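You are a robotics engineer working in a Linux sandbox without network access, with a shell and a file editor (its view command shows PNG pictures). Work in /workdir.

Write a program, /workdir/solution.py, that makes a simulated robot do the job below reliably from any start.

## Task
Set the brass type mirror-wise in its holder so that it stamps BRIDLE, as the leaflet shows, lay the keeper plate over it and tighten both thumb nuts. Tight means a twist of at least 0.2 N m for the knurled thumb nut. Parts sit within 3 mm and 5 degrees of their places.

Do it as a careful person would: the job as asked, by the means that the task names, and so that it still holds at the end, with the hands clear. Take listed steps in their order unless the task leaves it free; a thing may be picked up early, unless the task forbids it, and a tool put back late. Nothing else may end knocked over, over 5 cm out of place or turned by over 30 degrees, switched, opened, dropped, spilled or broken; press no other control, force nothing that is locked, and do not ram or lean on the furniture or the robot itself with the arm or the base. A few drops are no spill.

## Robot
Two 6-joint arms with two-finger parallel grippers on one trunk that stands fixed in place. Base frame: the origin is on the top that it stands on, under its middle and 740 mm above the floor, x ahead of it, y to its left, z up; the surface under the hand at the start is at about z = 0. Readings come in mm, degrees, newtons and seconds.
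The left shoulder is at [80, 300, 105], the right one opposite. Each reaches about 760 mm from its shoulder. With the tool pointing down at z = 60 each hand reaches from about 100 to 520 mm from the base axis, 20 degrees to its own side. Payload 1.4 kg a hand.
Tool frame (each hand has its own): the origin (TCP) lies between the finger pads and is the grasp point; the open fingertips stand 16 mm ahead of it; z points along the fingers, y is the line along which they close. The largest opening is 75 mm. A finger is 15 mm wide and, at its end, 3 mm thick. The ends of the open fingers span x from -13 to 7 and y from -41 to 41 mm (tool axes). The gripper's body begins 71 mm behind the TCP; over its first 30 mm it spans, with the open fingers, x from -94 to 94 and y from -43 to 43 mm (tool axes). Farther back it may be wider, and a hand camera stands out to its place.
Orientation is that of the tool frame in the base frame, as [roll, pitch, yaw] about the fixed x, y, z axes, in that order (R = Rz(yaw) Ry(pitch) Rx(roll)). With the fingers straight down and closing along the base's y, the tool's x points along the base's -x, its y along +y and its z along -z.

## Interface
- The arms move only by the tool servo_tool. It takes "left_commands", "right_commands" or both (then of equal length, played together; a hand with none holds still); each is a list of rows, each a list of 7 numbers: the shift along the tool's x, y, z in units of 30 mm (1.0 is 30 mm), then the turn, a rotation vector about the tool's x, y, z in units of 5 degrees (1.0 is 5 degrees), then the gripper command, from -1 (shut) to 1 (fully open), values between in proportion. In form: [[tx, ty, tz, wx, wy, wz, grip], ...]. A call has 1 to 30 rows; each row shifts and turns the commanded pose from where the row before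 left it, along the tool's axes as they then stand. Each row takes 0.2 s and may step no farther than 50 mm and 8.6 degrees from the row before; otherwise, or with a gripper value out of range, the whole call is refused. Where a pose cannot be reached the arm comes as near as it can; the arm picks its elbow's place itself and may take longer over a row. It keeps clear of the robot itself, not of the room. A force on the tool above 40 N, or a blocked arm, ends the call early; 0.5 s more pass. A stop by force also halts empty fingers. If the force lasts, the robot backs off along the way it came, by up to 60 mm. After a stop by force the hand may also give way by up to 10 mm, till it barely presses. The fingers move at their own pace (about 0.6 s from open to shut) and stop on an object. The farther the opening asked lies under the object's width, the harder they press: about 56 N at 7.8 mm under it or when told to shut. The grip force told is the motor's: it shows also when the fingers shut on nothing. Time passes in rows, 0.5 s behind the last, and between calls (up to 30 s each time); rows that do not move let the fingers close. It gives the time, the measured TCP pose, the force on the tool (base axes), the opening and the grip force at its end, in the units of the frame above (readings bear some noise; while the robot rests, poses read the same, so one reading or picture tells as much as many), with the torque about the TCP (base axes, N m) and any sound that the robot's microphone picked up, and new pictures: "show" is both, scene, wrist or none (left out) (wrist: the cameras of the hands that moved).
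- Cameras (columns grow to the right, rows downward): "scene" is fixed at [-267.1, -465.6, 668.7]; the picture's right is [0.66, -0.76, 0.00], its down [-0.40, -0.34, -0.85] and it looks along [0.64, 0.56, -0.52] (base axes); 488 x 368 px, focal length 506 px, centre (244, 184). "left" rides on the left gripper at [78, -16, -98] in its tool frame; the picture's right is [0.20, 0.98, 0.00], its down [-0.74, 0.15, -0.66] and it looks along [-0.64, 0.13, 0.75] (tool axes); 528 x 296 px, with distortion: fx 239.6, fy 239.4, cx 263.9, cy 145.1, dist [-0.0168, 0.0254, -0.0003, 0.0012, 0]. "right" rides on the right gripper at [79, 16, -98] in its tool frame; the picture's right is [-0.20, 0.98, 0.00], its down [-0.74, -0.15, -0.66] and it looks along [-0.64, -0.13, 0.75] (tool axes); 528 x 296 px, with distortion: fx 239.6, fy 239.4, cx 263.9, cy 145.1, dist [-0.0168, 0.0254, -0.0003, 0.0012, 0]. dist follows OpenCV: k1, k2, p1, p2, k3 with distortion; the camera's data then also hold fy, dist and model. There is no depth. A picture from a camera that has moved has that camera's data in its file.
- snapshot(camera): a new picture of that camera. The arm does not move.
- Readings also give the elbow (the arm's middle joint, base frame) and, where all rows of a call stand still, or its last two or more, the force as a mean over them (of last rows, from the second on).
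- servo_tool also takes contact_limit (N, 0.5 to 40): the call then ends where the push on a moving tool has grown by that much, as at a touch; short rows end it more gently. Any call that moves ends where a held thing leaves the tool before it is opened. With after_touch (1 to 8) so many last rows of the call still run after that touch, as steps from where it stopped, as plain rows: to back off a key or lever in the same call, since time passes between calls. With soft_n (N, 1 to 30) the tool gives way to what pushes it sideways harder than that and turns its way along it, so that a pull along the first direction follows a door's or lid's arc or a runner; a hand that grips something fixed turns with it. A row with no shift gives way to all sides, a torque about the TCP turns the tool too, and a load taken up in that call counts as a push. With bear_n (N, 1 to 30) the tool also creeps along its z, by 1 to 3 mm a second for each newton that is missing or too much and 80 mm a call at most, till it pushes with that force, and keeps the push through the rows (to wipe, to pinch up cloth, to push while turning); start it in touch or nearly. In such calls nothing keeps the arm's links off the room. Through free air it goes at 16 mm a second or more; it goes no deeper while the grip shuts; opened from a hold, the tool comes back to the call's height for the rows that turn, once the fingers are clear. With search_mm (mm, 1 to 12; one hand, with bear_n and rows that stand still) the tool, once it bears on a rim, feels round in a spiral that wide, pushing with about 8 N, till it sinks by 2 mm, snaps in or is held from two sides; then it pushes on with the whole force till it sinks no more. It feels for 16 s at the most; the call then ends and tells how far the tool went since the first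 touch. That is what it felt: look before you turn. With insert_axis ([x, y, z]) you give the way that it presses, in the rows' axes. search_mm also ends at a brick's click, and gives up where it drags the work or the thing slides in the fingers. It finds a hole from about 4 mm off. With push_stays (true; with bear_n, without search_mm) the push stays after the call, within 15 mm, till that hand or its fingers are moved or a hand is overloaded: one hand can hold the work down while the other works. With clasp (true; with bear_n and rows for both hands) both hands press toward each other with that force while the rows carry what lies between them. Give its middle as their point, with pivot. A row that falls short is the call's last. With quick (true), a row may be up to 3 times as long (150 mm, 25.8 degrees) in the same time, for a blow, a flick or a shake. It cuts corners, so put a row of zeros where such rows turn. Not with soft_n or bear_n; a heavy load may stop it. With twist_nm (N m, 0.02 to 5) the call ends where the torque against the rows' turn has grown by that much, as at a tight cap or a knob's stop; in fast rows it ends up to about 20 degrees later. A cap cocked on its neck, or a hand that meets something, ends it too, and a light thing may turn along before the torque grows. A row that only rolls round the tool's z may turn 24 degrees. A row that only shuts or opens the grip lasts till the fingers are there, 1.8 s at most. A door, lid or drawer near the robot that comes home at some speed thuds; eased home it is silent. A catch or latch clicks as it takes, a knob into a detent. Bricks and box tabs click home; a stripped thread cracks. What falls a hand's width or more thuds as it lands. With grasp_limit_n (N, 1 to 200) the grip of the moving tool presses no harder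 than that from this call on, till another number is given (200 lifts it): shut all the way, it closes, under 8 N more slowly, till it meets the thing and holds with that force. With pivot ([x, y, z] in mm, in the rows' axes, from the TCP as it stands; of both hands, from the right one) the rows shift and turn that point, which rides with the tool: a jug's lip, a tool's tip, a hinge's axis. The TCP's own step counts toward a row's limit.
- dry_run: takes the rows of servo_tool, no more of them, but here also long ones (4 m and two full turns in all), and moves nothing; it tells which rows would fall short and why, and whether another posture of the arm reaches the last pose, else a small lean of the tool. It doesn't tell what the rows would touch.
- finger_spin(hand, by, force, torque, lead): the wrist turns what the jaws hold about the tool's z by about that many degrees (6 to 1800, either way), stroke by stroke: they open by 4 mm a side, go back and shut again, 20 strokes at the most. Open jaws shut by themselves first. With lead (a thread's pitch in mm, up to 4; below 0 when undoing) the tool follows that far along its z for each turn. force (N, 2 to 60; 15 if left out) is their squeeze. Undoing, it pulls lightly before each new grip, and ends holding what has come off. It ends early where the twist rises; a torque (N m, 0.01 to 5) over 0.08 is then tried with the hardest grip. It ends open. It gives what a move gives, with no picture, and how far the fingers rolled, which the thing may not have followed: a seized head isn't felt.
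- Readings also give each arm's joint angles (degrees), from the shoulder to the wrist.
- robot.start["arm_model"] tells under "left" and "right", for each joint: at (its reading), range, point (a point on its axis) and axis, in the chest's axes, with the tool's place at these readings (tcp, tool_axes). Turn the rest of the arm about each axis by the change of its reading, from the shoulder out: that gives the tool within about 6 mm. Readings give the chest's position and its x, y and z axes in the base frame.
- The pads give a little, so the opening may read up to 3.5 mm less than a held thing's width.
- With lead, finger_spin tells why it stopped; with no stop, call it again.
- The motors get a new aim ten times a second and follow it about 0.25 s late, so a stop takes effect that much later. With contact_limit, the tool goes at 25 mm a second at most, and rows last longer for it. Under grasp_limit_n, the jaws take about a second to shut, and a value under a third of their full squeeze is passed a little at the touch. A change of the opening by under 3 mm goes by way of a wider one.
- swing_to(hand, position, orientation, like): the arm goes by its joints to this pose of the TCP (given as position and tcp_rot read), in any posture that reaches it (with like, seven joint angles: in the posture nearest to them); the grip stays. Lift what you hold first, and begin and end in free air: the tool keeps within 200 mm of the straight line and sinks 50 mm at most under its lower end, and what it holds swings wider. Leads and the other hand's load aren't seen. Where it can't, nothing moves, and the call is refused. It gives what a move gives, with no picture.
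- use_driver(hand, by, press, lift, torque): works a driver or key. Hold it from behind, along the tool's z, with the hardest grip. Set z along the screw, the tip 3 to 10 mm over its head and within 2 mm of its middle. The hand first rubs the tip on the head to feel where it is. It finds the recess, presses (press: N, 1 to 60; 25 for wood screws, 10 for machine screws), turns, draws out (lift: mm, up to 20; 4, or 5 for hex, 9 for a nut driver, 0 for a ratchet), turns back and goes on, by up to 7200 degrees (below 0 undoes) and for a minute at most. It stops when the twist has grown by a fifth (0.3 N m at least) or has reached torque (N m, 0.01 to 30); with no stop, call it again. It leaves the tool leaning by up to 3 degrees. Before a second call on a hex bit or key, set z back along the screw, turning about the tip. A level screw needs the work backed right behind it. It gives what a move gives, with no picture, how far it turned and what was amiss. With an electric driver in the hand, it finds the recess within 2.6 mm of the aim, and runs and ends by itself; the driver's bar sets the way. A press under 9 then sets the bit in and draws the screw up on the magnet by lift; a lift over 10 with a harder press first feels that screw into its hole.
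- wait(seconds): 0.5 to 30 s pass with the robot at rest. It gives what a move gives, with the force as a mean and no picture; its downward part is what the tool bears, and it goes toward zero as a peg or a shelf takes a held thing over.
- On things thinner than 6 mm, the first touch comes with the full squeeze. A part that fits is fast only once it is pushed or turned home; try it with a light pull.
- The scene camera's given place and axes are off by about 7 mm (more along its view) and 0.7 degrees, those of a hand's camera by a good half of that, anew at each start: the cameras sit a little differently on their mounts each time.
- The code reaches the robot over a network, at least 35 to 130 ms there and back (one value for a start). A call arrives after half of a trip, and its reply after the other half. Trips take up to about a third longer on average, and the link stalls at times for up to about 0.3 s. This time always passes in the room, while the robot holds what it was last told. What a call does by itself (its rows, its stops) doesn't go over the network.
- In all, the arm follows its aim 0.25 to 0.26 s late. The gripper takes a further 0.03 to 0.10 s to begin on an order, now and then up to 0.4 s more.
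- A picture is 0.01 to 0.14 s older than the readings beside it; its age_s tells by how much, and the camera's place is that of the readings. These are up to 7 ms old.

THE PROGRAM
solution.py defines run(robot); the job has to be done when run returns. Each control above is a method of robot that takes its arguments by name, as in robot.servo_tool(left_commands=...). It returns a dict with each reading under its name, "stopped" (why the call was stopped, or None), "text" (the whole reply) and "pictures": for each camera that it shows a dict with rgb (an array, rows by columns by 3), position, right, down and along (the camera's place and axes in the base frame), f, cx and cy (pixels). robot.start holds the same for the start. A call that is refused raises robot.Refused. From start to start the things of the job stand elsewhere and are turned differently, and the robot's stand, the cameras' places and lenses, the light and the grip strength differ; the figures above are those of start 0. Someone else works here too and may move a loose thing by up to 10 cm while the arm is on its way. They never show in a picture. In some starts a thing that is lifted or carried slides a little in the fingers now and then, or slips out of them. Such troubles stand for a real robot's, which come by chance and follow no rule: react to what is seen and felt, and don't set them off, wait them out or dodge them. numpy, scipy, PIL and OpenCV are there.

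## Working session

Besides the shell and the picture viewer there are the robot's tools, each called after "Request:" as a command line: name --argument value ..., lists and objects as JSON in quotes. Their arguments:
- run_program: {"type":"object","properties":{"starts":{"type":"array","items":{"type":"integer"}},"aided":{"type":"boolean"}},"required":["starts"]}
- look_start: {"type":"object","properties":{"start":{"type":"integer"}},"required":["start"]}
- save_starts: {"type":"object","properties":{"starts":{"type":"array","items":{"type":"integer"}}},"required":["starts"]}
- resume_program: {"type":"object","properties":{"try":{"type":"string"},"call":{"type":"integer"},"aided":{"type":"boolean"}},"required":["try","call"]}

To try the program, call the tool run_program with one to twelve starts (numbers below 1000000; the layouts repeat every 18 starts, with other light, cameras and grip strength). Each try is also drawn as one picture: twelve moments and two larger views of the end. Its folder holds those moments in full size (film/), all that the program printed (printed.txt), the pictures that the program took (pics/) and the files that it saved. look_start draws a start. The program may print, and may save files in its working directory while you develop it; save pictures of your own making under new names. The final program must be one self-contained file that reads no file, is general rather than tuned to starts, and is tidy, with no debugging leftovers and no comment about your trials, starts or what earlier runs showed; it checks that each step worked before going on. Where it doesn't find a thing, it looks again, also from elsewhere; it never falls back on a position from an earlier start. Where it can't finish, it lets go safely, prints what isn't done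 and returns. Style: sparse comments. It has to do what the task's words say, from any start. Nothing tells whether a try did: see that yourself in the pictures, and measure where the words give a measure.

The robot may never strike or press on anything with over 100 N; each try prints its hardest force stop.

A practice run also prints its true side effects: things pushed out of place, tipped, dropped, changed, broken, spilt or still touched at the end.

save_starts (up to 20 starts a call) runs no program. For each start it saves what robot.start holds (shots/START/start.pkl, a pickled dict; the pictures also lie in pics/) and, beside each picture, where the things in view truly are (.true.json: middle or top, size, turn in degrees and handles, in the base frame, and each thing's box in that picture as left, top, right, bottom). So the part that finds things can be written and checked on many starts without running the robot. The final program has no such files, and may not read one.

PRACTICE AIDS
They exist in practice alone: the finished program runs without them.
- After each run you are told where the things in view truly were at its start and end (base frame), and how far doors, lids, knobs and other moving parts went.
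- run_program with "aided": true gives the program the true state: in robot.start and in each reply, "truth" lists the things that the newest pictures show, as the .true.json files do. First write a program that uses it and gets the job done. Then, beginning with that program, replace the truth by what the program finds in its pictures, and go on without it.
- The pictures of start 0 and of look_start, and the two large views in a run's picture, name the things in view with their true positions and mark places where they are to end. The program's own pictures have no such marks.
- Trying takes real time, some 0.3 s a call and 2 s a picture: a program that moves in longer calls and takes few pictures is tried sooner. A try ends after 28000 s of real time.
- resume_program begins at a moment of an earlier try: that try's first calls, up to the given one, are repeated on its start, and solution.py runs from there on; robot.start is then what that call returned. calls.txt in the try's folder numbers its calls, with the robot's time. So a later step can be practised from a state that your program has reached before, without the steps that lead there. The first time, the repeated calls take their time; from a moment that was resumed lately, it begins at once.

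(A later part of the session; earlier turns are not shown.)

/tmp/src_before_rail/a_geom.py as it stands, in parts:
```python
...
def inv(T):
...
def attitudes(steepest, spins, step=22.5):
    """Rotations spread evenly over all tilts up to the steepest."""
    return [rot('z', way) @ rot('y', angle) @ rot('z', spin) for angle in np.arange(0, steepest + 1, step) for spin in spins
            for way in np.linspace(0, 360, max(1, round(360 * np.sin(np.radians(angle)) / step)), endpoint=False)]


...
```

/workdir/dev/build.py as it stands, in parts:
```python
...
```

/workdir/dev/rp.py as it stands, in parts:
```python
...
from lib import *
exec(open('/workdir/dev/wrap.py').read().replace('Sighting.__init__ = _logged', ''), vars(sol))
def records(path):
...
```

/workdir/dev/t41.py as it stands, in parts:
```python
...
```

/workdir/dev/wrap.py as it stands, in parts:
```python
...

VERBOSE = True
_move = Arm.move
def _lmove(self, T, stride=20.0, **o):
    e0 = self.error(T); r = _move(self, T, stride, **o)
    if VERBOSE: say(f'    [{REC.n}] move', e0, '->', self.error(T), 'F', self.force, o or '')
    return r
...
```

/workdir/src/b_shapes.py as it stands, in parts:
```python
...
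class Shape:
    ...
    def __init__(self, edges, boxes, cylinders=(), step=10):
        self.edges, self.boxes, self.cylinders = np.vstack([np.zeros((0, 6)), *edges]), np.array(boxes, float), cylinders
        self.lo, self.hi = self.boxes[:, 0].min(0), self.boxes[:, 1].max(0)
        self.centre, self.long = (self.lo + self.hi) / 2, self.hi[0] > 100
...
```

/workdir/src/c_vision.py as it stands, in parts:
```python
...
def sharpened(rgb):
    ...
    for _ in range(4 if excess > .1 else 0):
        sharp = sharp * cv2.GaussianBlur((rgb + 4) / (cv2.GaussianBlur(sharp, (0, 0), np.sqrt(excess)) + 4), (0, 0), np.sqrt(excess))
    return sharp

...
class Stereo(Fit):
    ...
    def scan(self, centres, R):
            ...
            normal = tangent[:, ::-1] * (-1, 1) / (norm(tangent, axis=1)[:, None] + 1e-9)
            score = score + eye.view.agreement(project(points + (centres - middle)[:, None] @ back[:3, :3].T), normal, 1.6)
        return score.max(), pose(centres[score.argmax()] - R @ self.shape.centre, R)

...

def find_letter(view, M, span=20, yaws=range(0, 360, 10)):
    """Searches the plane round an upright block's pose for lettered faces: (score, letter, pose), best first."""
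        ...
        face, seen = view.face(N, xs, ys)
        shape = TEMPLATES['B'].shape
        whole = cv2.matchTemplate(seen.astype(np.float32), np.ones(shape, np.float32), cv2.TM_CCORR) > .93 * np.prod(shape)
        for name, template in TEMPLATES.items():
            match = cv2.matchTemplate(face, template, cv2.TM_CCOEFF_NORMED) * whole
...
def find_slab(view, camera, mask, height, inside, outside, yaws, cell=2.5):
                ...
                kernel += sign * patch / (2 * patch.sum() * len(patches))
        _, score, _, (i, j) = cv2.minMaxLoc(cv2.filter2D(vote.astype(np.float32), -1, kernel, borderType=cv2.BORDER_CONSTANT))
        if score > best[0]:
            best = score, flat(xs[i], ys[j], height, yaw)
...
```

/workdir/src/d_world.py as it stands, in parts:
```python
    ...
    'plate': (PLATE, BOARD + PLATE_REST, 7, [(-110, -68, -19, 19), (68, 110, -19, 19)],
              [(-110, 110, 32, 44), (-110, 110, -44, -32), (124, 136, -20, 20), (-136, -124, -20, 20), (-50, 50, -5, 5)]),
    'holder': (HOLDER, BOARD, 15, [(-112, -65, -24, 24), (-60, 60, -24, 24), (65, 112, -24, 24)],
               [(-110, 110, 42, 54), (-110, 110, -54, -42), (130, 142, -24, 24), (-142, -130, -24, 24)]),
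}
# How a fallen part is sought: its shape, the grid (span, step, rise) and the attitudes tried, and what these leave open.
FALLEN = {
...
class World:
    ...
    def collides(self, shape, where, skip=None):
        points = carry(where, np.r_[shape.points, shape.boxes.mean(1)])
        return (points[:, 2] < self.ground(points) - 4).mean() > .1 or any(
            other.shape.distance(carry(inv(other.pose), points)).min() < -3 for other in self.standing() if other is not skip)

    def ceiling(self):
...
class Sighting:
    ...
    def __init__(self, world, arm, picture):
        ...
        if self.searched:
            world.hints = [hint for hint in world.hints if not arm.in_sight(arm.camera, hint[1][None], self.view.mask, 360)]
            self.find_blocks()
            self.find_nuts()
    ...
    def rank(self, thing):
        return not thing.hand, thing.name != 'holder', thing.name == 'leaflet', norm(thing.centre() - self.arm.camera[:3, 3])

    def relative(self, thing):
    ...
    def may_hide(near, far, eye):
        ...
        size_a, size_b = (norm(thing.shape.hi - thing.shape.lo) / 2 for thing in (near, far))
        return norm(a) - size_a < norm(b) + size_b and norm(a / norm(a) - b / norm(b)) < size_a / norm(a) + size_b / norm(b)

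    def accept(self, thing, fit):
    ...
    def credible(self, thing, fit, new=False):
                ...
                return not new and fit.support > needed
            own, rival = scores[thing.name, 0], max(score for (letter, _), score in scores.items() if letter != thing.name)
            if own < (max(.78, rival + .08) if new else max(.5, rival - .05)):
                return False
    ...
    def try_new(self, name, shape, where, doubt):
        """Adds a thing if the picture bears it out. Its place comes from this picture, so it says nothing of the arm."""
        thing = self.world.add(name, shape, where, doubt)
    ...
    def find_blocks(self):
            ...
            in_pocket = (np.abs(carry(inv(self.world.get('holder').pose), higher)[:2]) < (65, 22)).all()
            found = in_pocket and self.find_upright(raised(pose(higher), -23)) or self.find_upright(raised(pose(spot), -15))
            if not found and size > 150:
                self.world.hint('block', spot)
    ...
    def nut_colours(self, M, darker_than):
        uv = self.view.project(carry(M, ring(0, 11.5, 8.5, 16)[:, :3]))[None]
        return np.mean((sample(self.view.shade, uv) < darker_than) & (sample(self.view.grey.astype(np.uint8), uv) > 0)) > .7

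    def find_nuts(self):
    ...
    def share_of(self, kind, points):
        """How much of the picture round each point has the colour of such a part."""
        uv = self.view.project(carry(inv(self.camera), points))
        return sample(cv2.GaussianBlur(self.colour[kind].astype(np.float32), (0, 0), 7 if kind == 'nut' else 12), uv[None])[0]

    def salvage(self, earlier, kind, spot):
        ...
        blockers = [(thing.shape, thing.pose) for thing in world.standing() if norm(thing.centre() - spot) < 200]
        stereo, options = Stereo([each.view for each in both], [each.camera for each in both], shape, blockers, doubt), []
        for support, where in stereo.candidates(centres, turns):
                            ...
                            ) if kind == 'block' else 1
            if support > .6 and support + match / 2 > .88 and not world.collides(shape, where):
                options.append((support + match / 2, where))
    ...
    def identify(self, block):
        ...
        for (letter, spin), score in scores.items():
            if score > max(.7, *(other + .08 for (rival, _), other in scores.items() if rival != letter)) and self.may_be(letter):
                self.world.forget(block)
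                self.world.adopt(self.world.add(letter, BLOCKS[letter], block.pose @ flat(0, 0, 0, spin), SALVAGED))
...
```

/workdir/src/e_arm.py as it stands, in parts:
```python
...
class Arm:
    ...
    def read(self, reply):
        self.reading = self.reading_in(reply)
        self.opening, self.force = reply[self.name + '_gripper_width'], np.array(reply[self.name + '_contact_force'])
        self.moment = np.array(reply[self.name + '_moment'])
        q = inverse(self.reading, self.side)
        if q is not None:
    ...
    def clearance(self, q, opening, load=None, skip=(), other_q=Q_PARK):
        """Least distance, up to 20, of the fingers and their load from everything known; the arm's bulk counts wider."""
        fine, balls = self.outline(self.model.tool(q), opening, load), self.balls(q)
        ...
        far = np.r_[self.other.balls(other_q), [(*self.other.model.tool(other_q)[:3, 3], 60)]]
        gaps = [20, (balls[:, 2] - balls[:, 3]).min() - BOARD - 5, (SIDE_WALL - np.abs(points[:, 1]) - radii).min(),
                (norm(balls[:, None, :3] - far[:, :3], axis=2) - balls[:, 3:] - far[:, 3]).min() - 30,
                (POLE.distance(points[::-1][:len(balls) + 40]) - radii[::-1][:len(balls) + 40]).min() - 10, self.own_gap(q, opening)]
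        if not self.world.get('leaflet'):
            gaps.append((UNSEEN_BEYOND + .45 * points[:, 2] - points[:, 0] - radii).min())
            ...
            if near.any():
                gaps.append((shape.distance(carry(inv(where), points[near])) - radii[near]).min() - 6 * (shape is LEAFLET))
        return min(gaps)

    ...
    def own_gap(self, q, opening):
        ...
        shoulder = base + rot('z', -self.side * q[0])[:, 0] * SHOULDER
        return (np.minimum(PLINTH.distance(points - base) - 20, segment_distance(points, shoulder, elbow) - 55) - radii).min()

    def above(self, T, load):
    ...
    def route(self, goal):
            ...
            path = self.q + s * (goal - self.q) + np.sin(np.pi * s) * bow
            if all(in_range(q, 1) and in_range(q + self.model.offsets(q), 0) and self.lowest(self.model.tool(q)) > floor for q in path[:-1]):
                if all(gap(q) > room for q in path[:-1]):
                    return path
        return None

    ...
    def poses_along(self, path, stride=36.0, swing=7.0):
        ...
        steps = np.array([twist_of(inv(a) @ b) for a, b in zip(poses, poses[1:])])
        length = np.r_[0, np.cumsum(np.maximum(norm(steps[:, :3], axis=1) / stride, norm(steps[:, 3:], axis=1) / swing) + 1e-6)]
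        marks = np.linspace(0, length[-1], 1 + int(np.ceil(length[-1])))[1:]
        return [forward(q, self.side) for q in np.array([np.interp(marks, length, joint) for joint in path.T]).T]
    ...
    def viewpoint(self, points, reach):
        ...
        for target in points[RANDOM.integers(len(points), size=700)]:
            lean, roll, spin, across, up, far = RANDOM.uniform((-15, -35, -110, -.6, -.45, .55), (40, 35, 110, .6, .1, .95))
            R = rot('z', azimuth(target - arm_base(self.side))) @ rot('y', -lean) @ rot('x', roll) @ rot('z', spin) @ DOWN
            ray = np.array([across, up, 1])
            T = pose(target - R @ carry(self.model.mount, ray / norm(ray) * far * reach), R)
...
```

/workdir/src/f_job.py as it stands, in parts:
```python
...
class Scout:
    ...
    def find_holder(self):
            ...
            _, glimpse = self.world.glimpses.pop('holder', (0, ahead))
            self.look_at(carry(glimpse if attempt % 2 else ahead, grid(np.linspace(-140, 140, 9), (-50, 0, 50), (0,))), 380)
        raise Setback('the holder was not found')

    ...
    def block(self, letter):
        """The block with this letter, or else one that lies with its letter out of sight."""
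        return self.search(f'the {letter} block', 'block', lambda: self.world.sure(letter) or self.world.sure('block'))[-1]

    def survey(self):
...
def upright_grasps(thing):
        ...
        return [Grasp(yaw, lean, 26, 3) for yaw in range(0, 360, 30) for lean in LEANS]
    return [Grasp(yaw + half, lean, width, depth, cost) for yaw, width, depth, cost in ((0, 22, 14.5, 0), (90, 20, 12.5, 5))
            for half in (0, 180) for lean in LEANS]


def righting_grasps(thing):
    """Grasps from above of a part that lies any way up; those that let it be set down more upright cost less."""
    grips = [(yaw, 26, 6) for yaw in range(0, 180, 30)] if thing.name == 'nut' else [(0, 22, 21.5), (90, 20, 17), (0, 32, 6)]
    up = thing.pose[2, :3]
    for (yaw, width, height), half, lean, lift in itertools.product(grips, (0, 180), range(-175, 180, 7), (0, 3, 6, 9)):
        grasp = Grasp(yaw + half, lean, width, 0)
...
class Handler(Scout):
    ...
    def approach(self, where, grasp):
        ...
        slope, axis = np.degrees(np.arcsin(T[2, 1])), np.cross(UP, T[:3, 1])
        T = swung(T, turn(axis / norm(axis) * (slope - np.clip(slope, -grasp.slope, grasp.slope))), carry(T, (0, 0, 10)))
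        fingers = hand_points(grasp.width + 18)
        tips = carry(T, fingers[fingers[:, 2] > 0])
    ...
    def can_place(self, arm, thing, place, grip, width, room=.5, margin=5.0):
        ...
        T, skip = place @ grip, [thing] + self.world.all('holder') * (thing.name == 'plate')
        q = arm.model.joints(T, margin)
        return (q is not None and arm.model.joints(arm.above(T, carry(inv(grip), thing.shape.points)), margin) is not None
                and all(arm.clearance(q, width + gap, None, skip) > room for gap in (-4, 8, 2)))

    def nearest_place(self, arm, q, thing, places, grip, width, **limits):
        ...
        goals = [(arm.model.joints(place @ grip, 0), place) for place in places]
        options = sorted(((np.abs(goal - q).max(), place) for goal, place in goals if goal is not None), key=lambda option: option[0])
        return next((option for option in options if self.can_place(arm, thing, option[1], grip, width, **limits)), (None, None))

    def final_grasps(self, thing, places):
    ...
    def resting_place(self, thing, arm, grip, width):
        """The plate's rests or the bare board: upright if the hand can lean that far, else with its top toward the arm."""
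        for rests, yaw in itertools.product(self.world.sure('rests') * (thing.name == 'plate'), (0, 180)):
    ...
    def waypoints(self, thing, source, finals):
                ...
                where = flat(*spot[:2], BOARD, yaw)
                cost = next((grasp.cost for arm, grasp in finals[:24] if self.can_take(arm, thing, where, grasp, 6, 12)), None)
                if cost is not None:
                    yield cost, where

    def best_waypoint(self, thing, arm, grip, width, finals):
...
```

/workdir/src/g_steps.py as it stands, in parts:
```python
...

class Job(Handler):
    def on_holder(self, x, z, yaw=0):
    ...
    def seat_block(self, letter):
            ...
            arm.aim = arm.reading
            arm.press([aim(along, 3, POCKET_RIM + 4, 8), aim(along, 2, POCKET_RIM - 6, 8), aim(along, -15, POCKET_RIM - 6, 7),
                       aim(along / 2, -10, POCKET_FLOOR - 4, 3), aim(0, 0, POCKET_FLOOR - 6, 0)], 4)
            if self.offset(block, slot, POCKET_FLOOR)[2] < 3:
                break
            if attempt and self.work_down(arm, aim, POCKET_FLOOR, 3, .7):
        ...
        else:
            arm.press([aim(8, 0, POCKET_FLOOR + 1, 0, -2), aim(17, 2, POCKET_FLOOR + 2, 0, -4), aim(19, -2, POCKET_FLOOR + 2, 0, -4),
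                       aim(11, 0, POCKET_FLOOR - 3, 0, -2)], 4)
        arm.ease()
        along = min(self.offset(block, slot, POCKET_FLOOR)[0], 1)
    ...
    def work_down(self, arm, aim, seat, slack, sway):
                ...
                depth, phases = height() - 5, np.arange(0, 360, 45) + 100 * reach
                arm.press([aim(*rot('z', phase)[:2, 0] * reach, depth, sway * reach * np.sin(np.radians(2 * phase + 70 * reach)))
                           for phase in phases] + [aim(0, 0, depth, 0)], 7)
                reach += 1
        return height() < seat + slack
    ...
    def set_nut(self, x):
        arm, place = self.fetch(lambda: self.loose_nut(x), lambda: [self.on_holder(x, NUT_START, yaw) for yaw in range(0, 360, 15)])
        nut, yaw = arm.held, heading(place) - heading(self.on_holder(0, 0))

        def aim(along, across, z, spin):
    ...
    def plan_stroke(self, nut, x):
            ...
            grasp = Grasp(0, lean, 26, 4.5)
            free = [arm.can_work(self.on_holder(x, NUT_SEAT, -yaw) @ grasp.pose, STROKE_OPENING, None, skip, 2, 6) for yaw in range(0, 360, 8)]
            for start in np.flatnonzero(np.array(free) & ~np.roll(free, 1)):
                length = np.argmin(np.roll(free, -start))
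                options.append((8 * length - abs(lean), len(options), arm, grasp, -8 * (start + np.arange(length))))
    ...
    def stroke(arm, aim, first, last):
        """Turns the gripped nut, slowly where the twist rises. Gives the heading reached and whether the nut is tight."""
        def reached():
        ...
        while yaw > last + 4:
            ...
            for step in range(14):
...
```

```bash
cd /workdir/dev; cp -r ../src /tmp/src_before_tidy; cat > /tmp/e5.py <<'E'
import sys; sys.path.insert(0,'/workdir/dev')
from ed import *
A,B,C,D,E,F,G='a_geom.py','b_shapes.py','c_vision.py','d_world.py','e_arm.py','f_job.py','g_steps.py'
sub(A, '''    return [rot('z', way) @ rot('y', angle) @ rot('z', spin) for angle in np.arange(0, steepest + 1, step) for spin in spins
''', '''    return [rot('z', way) @ rot('y', angle) @ rot('z', spin)
            for angle in np.arange(0, steepest + 1, step) for spin in spins
''')
sub(B, '''        self.edges, self.boxes, self.cylinders = np.vstack([np.zeros((0, 6)), *edges]), np.array(boxes, float), cylinders
''', '''        self.edges = np.vstack([np.zeros((0, 6)), *edges])
        self.boxes, self.cylinders = np.array(boxes, float), cylinders
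''')
sub(C, '''        sharp = sharp * cv2.GaussianBlur((rgb + 4) / (cv2.GaussianBlur(sharp, (0, 0), np.sqrt(excess)) + 4), (0, 0), np.sqrt(excess))
''', '''        blurred = cv2.GaussianBlur(sharp, (0, 0), np.sqrt(excess))
        sharp = sharp * cv2.GaussianBlur((rgb + 4) / (blurred + 4), (0, 0), np.sqrt(excess))
''')
sub(C, '''            score = score + eye.view.agreement(project(points + (centres - middle)[:, None] @ back[:3, :3].T), normal, 1.6)
''', '''            shifts = (centres - middle)[:, None] @ back[:3, :3].T
            score = score + eye.view.agreement(project(points + shifts), normal, 1.6)
''')
sub(C, '''        shape = TEMPLATES['B'].shape
        whole = cv2.matchTemplate(seen.astype(np.float32), np.ones(shape, np.float32), cv2.TM_CCORR) > .93 * np.prod(shape)
''', '''        window = np.ones_like(TEMPLATES['B'])
        whole = cv2.matchTemplate(seen.astype(np.float32), window, cv2.TM_CCORR) > .93 * window.size
''')
sub(C, '''        _, score, _, (i, j) = cv2.minMaxLoc(cv2.filter2D(vote.astype(np.float32), -1, kernel, borderType=cv2.BORDER_CONSTANT))
''', '''        match = cv2.filter2D(vote.astype(np.float32), -1, kernel, borderType=cv2.BORDER_CONSTANT)
        _, score, _, (i, j) = cv2.minMaxLoc(match)
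''')
sub(D, '''              [(-110, 110, 32, 44), (-110, 110, -44, -32), (124, 136, -20, 20), (-136, -124, -20, 20), (-50, 50, -5, 5)]),
''', '''              [(-110, 110, 32, 44), (-110, 110, -44, -32), (124, 136, -20, 20), (-136, -124, -20, 20),
               (-50, 50, -5, 5)]),
''')
sub(D, "# How a fallen part is sought: its shape, the grid (span, step, rise) and the attitudes tried, and what these leave open.", "# How a fallen part is sought: its shape, the grid (span, step, rise), the attitudes tried, and the doubt left.")
sub(D, '''        return (points[:, 2] < self.ground(points) - 4).mean() > .1 or any(
            other.shape.distance(carry(inv(other.pose), points)).min() < -3 for other in self.standing() if other is not skip)
''', '''        return ((points[:, 2] < self.ground(points) - 4).mean() > .1
                or any(other.shape.distance(carry(inv(other.pose), points)).min() < -3
                       for other in self.standing() if other is not skip))
''')
sub(D, '''            world.hints = [hint for hint in world.hints if not arm.in_sight(arm.camera, hint[1][None], self.view.mask, 360)]
''', '''            world.hints = [(kind, spot) for kind, spot in world.hints
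                           if not arm.in_sight(arm.camera, spot[None], self.view.mask, 360)]
''')
sub(D, '''        return not thing.hand, thing.name != 'holder', thing.name == 'leaflet', norm(thing.centre() - self.arm.camera[:3, 3])
''', '''        distance = norm(thing.centre() - self.arm.camera[:3, 3])
        return not thing.hand, thing.name != 'holder', thing.name == 'leaflet', distance
''')
sub(D, '''        return norm(a) - size_a < norm(b) + size_b and norm(a / norm(a) - b / norm(b)) < size_a / norm(a) + size_b / norm(b)
''', '''        return (norm(a) - size_a < norm(b) + size_b
                and norm(a / norm(a) - b / norm(b)) < size_a / norm(a) + size_b / norm(b))
''')
sub(D, '''            own, rival = scores[thing.name, 0], max(score for (letter, _), score in scores.items() if letter != thing.name)
''', '''            own, rival = scores[thing.name, 0], best_rival(scores, thing.name)
''')
sub(C, '''def find_letter(view''', '''def best_rival(scores, letter):
    return max(score for (other, _), score in scores.items() if other != letter)


def find_letter(view''')
sub(D, '''            if score > max(.7, *(other + .08 for (rival, _), other in scores.items() if rival != letter)) and self.may_be(letter):
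''', '''            if score > max(.7, best_rival(scores, letter) + .08) and self.may_be(letter):
''')
sub(D, '"""Adds a thing if the picture bears it out. Its place comes from this picture, so it says nothing of the arm."""', '"""Adds a thing if the picture bears it out. Being placed by this picture, it says nothing of the arm."""')
sub(D, '''            found = in_pocket and self.find_upright(raised(pose(higher), -23)) or self.find_upright(raised(pose(spot), -15))
''', '''            found = (in_pocket and self.find_upright(raised(pose(higher), -23))
                     or self.find_upright(raised(pose(spot), -15)))
''')
sub(D, '''        return np.mean((sample(self.view.shade, uv) < darker_than) & (sample(self.view.grey.astype(np.uint8), uv) > 0)) > .7
''', '''        dark, grey = sample(self.view.shade, uv) < darker_than, sample(self.view.grey.astype(np.uint8), uv) > 0
        return np.mean(dark & grey) > .7
''')
sub(D, '''        uv = self.view.project(carry(inv(self.camera), points))
        return sample(cv2.GaussianBlur(self.colour[kind].astype(np.float32), (0, 0), 7 if kind == 'nut' else 12), uv[None])[0]
''', '''        share = cv2.GaussianBlur(self.colour[kind].astype(np.float32), (0, 0), 7 if kind == 'nut' else 12)
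        return sample(share, self.view.project(carry(inv(self.camera), points))[None])[0]
''')
between(D, "        stereo, options = Stereo(", "            if support > .6 and support + match", '''        stereo = Stereo([each.view for each in both], [each.camera for each in both], shape, blockers, doubt)
        options = []
        for support, where in stereo.candidates(centres, turns):
            match = 1
            if kind == 'block':
                match = np.mean([brass_match(each.view, inv(each.camera) @ where, each.colour[kind]) for each in both])
''')
sub(E, '''        self.opening, self.force = reply[self.name + '_gripper_width'], np.array(reply[self.name + '_contact_force'])
        self.moment = np.array(reply[self.name + '_moment'])
''', '''        self.opening, self.moment = reply[self.name + '_gripper_width'], np.array(reply[self.name + '_moment'])
''')
sub(E, '"""Least distance, up to 20, of the fingers and their load from everything known; the arm\'s bulk counts wider."""', '"""Least distance, up to 20, of the fingers, their load and the arm\'s bulk from everything known."""')
sub(E, '''        gaps = [20, (balls[:, 2] - balls[:, 3]).min() - BOARD - 5, (SIDE_WALL - np.abs(points[:, 1]) - radii).min(),
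                (norm(balls[:, None, :3] - far[:, :3], axis=2) - balls[:, 3:] - far[:, 3]).min() - 30,
                (POLE.distance(points[::-1][:len(balls) + 40]) - radii[::-1][:len(balls) + 40]).min() - 10, self.own_gap(q, opening)]
''', '''        bulk = slice(-len(balls) - 40, None)
        gaps = [20, (balls[:, 2] - balls[:, 3]).min() - BOARD - 5, (SIDE_WALL - np.abs(points[:, 1]) - radii).min(),
                (norm(balls[:, None, :3] - far[:, :3], axis=2) - balls[:, 3:] - far[:, 3]).min() - 30,
                (POLE.distance(points[bulk]) - radii[bulk]).min() - 10, self.own_gap(q, opening)]
''')
sub(E, '''                gaps.append((shape.distance(carry(inv(where), points[near])) - radii[near]).min() - 6 * (shape is LEAFLET))
''', '''                gap = (shape.distance(carry(inv(where), points[near])) - radii[near]).min()
                gaps.append(gap - 6 * (shape is LEAFLET))
''')
sub(E, '''        return (np.minimum(PLINTH.distance(points - base) - 20, segment_distance(points, shoulder, elbow) - 55) - radii).min()
''', '''        gaps = np.minimum(PLINTH.distance(points - base) - 20, segment_distance(points, shoulder, elbow) - 55)
        return (gaps - radii).min()
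''')
sub(E, '''            if all(in_range(q, 1) and in_range(q + self.model.offsets(q), 0) and self.lowest(self.model.tool(q)) > floor for q in path[:-1]):
                if all(gap(q) > room for q in path[:-1]):
                    return path
''', '''            if (all(in_range(q, 1) and in_range(q + self.model.offsets(q), 0) for q in path[:-1])
                    and all(self.lowest(self.model.tool(q)) > floor for q in path[:-1])
                    and all(gap(q) > room for q in path[:-1])):
                return path
''')
sub(E, '''        length = np.r_[0, np.cumsum(np.maximum(norm(steps[:, :3], axis=1) / stride, norm(steps[:, 3:], axis=1) / swing) + 1e-6)]
''', '''        rows = np.maximum(norm(steps[:, :3], axis=1) / stride, norm(steps[:, 3:], axis=1) / swing)
        length = np.r_[0, np.cumsum(rows + 1e-6)]
''')
sub(E, '''            lean, roll, spin, across, up, far = RANDOM.uniform((-15, -35, -110, -.6, -.45, .55), (40, 35, 110, .6, .1, .95))
            R = rot('z', azimuth(target - arm_base(self.side))) @ rot('y', -lean) @ rot('x', roll) @ rot('z', spin) @ DOWN
''', '''            lean, roll, spin = RANDOM.uniform((-15, -35, -110), (40, 35, 110))
            across, up, far = RANDOM.uniform((-.6, -.45, .55), (.6, .1, .95))
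            facing = rot('z', azimuth(target - arm_base(self.side)))
            R = facing @ rot('y', -lean) @ rot('x', roll) @ rot('z', spin) @ DOWN
''')
sub(F, '''            self.look_at(carry(glimpse if attempt % 2 else ahead, grid(np.linspace(-140, 140, 9), (-50, 0, 50), (0,))), 380)
''', '''            patch = grid(np.linspace(-140, 140, 9), (-50, 0, 50), (0,))
            self.look_at(carry(glimpse if attempt % 2 else ahead, patch), 380)
''')
sub(F, '''        return self.search(f'the {letter} block', 'block', lambda: self.world.sure(letter) or self.world.sure('block'))[-1]
''', '''        sure = self.world.sure
        return self.search(f'the {letter} block', 'block', lambda: sure(letter) or sure('block'))[-1]
''')
sub(F, '''    return [Grasp(yaw + half, lean, width, depth, cost) for yaw, width, depth, cost in ((0, 22, 14.5, 0), (90, 20, 12.5, 5))
''', '''    return [Grasp(yaw + half, lean, width, depth, cost)
            for yaw, width, depth, cost in ((0, 22, 14.5, 0), (90, 20, 12.5, 5))
''')
sub(F, '''    grips = [(yaw, 26, 6) for yaw in range(0, 180, 30)] if thing.name == 'nut' else [(0, 22, 21.5), (90, 20, 17), (0, 32, 6)]
    up = thing.pose[2, :3]
''', '''    up, grips = thing.pose[2, :3], [(0, 22, 21.5), (90, 20, 17), (0, 32, 6)]
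    if thing.name == 'nut':
        grips = [(yaw, 26, 6) for yaw in range(0, 180, 30)]
''')
sub(F, '''        T = swung(T, turn(axis / norm(axis) * (slope - np.clip(slope, -grasp.slope, grasp.slope))), carry(T, (0, 0, 10)))
''', '''        excess = slope - np.clip(slope, -grasp.slope, grasp.slope)
        T = swung(T, turn(axis / norm(axis) * excess), carry(T, (0, 0, 10)))
''')
sub(F, '''        q = arm.model.joints(T, margin)
        return (q is not None and arm.model.joints(arm.above(T, carry(inv(grip), thing.shape.points)), margin) is not None
''', '''        q, load = arm.model.joints(T, margin), carry(inv(grip), thing.shape.points)
        return (q is not None and arm.model.joints(arm.above(T, load), margin) is not None
''')
sub(F, '''        options = sorted(((np.abs(goal - q).max(), place) for goal, place in goals if goal is not None), key=lambda option: option[0])
        return next((option for option in options if self.can_place(arm, thing, option[1], grip, width, **limits)), (None, None))
''', '''        options = [(np.abs(goal - q).max(), place) for goal, place in goals if goal is not None]
        for motion, place in sorted(options, key=lambda option: option[0]):
            if self.can_place(arm, thing, place, grip, width, **limits):
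                return motion, place
        return None, None
''')
sub(F, '"""The plate\'s rests or the bare board: upright if the hand can lean that far, else with its top toward the arm."""', '"""The plate\'s rests or the bare board: upright if the hand can lean that far, else its top toward the arm."""')
sub(F, '''                cost = next((grasp.cost for arm, grasp in finals[:24] if self.can_take(arm, thing, where, grasp, 6, 12)), None)
                if cost is not None:
                    yield cost, where
''', '''                for arm, grasp in finals[:24]:
                    if self.can_take(arm, thing, where, grasp, 6, 12):
                        yield grasp.cost, where
                        break
''')
sub(G, '''            arm.press([aim(along, 3, POCKET_RIM + 4, 8), aim(along, 2, POCKET_RIM - 6, 8), aim(along, -15, POCKET_RIM - 6, 7),
                       aim(along / 2, -10, POCKET_FLOOR - 4, 3), aim(0, 0, POCKET_FLOOR - 6, 0)], 4)
''', '''            arm.press([aim(along, 3, POCKET_RIM + 4, 8), aim(along, 2, POCKET_RIM - 6, 8),
                       aim(along, -15, POCKET_RIM - 6, 7), aim(along / 2, -10, POCKET_FLOOR - 4, 3),
                       aim(0, 0, POCKET_FLOOR - 6, 0)], 4)
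''')
sub(G, '''            arm.press([aim(8, 0, POCKET_FLOOR + 1, 0, -2), aim(17, 2, POCKET_FLOOR + 2, 0, -4), aim(19, -2, POCKET_FLOOR + 2, 0, -4),
                       aim(11, 0, POCKET_FLOOR - 3, 0, -2)], 4)
''', '''            arm.press([aim(8, 0, POCKET_FLOOR + 1, 0, -2), aim(17, 2, POCKET_FLOOR + 2, 0, -4),
                       aim(19, -2, POCKET_FLOOR + 2, 0, -4), aim(11, 0, POCKET_FLOOR - 3, 0, -2)], 4)
''')
sub(G, '''                arm.press([aim(*rot('z', phase)[:2, 0] * reach, depth, sway * reach * np.sin(np.radians(2 * phase + 70 * reach)))
                           for phase in phases] + [aim(0, 0, depth, 0)], 7)
''', '''                spins = sway * reach * np.sin(np.radians(2 * phases + 70 * reach))
                circle = [aim(*rot('z', phase)[:2, 0] * reach, depth, spin) for phase, spin in zip(phases, spins)]
                arm.press(circle + [aim(0, 0, depth, 0)], 7)
''')
sub(G, '''        arm, place = self.fetch(lambda: self.loose_nut(x), lambda: [self.on_holder(x, NUT_START, yaw) for yaw in range(0, 360, 15)])
''', '''        arm, place = self.fetch(lambda: self.loose_nut(x),
                                lambda: [self.on_holder(x, NUT_START, yaw) for yaw in range(0, 360, 15)])
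''')
sub(G, '''            free = [arm.can_work(self.on_holder(x, NUT_SEAT, -yaw) @ grasp.pose, STROKE_OPENING, None, skip, 2, 6) for yaw in range(0, 360, 8)]
''', '''            free = [arm.can_work(self.on_holder(x, NUT_SEAT, -yaw) @ grasp.pose, STROKE_OPENING, None, skip, 2, 6)
                    for yaw in range(0, 360, 8)]
''')
sub(G, '"""Turns the gripped nut, slowly where the twist rises. Gives the heading reached and whether the nut is tight."""', '"""Turns the gripped nut, slowly where the twist rises. Gives the heading reached and whether it is tight."""')
sub(G, '''            stopped = arm.press([aim(each) for each in np.linspace(yaw, last, 2 + int(yaw - last) // 8)[1:]], 12, twist_nm=alarm)
''', '''            stopped = arm.press(map(aim, headings(yaw, last)), 12, twist_nm=alarm)
''')
sub(G, '''            if arm.press([aim(each) for each in np.linspace(yaw, first, 2 + int(first - yaw) // 8)[1:]], 12):
''', '''            if arm.press(map(aim, headings(yaw, first)), 12):
''')
sub(G, '''class Job(Handler):''', '''def headings(start, end):
    return np.linspace(start, end, 2 + int(abs(end - start)) // 8)[1:]


class Job(Handler):''')
E
python3 /tmp/e5.py; python3 - <<'E'
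s=open('/workdir/dev/wrap.py').read()
if '_read = Arm.read' not in s:
    s=s.replace("VERBOSE = True\n","""VERBOSE = True
_read = Arm.read
def _lread(self, reply): _read(self, reply); self.force = np.array(reply[self.name + '_contact_force'])
Arm.read = _lread
""")
    open('/workdir/dev/wrap.py','w').write(s)
E
cd ..; python3 dev/build.py; awk 'length>120{print NR, length}' solution.py; python3 -c "import solution"; cd dev; python3 rp.py 022_start207 3 1 3-8 53; python3 t41.py | tail -2; python3 t40.py 022_start204 | cut -c1-40,120-; cat t24.py | head -20
```

```text
3 holder 1.2,1.5,-0.5,-1 | leaflet@535,142,-92 | nut -3.9,0.8,-0.2,0
4 D 1.8,6.4,1.9,-3 | I -13.6,2.6,-0.0,-4 hints b345,401 b412,366 b270,426
5 holder -6.2,2.1,-0.5,1 | leaflet@528,147,-89 | nut -3.4,2.1,-0.4,0 | L -1.3,-1.2,2.5,1 hints b345,401 b412,366 b270,426 b358,-180
6 holder -10.2,3.7,-0.5,1 | I -11.7,-2.1,0.2,0 | plate -14.2,0.2,-0.4,1 hints b345,401 b412,366 b270,426 b358,-180 b262,-171 b384,350
7 leaflet@528,145,-89 | R -3.4,4.9,-0.1,0 | P -3.4,3.5,-0.2,1 | T -3.7,6.5,-0.1,0 | nut -5.1,4.0,0.3,0 hints b358,-180 b262,-171 b384,350 b338,554
8  hints b358,-180 b262,-171 b384,350 b350,561
53 holder -3.2,0.4,-0.4,0 | leaflet@529,139,-90 | D -2.8,0.4,-0.0,0 | I -2.8,0.4,0.0,1 | L -3.0,0.5,0.0,1 | plate -3.3,0.4,0.4,0 | R -2.5,0.2,0.1,0 | T -4.7,2.3,-0.3,0 | rests@281,185,-90 | B -2.6,0.3,-0.0,1 | E -3.4,0.7,0.0,0 hints 
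right 10 [ 35.  42.  68.  63.  82. -57.] [ 35.  42.  57.  75.  82. -57.] 13.4 [np.float64(1.1), 20]
192 0 147
022_start204 [464.09  85.38] [333.57 134
   flat at holder - 22 [('l', 10, np.flost 3 1s
   flat 6 off - 22 [('l', 10, np.float64 1s
   flat at rests direct 52 [('l', 0, np.1s
   lean on rests - 42 [('l', 10, np.floa 3 1s
   lean on holder - 34 [('l', 10, np.flost 3 1s
   on holder+type - 27 [('l', 10, np.flost 3 1s
   on type direct 38 [('l', 10, np.int64
   on type 2 direct 22 [('l', 10, np.int
   on studs direct 4 [('l', 10, np.int64
   behind holder - 3 [('l', 20, np.float0s
from rp import *
def sight(R, i, centre, kind):
    first = pickle.loads(R[0][1])['world']['pictures']
    n, data, name, pic, truth = R[i - 1 - first]; w = sol.load_world(data); arm = next(a for a in w.arms if a.name == name)
    for t in list(w.things):
        if t.kind == kind and (norm(t.centre() - centre) < 25 or t.name == 'block' or kind == 'plate'): w.things.remove(t)
    w.hints = []; w.fallen = kind
    return Sighting(w, arm, pic), truth
CASES = [('017_start16', (27, 28), 'block', (400, 229, 26)), ('017_start16', (31, 32), 'block', (485, 184, 46)), ('017_start16', (37, 38), 'block', (452, 24, 46)),
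 ('017_start16', (41, 42), 'block', (532, 65, 19)), ('017_start3', (23, 24), 'block', (401, 283, 23)), ('017_start12', (22, 23), 'block', (387, 239, 46)), ('017_start12', (23, 24), 'block', (387, 239, 46)),
 ('017_start11', (21, 22), 'nut', (352, 199, 43)), ('017_start11', (17, 18), 'nut', (349, 49, 43)), ('017_start5', (74, 75), 'plate', (344, 129, 24)), ('017_start5', (76, 77), 'plate', (344, 129, 24))]
def case(c):
    run, pics, kind, centre = c; R = records(f'/workdir/runs/{run}/sight.pkl'); centre = np.array(centre, float)
    (a, _), (b, truth) = (sight(R, i, centre, kind) for i in pics); w = b.world
    out = f'{run} {pics} {kind} hints {[(k, s.round()) for k, s in a.world.hints]} {[(k, s.round()) for k, s in w.hints]}'
    near = [s for k, s in w.hints + a.world.hints if k == kind and norm(s - centre) < 130]
    spot = min(near, key=lambda s: norm(s - centre)) if near else centre + (20, -25, 0)
    had = list(w.things); t = time.time(); a.world = w
    if not any(th.kind == kind and norm(th.centre() - centre) < 15 for th in w.things): b.salvage(a, kind, spot)
    out += f' {time.time() - t:.1f}s\n'
```

```bash
cd /workdir/dev; timeout 550 python3 t24.py 2>&1 | cut -c1-160 | grep -v hints | tail -24; cd ..; python3 dev/build.py; cp solution.py /tmp/final_v1.py; grep -n "open(\|pickle\|truth" solution.py
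```

```text
    block new err [ 2.74  4.39 -0.48] tilt 179 true tilt [180]
       room 3 left width 20 cost 230 steep 41 lift 0.0 rest 100 (384 options, 0.2s)
    D new err [ 4.77  4.69 -0.98] tilt 1 true tilt [0]
       room 3 left width 22 cost 10 steep 10 lift 0.0 rest 0 (72 options, 0.0s)
    L new err [ 4.75  3.83 -0.07] tilt 0 true tilt [0]
       room 3 left width 22 cost 20 steep 20 lift 0.0 rest 0 (72 options, 0.0s)
    block new err [ 4.57  3.91 -1.28] tilt 89 true tilt [90]
       room 3 left width 32 cost 106 steep 26 lift 0.0 rest 23 (320 options, 0.2s)
    block new err [ 4.73  2.36 -0.58] tilt 105 true tilt [103]
       room 3 left width 20 cost 88 steep 35 lift 0.0 rest 90 (208 options, 0.1s)
    I new err [ 4.24  4.39 -1.05] tilt 1 true tilt [0]
       room 3 left width 20 cost 5 steep 1 lift 0.0 rest 0 (72 options, 0.0s)
    I new err [ 4.18  4.51 -0.66] tilt 0 true tilt [0]
       room 3 left width 20 cost 5 steep 0 lift 0.0 rest 0 (72 options, 0.0s)
    nut new err [ 3.21  5.35 -0.42] tilt 0 true tilt [0]
       room 3 left width 26 cost 0 steep 0 lift 0.0 rest 0 (216 options, 0.0s)
    nut new err [ 3.74  5.93 -0.44] tilt 0 true tilt [0]
       room 3 right width 26 cost 40 steep 40 lift 0.0 rest 0 (216 options, 0.2s)
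    plate new err [-6.32  3.56 -0.83] tilt 13 true tilt [13]
       room 3 left width 20 cost 4 steep 3 lift 0.0 rest 0 (384 options, 0.1s)
    plate new err [-5.72  3.45 -1.4 ] tilt 14 true tilt [13]
       room 3 left width 20 cost 4 steep 3 lift 0.0 rest 0 (398 options, 0.1s)
```

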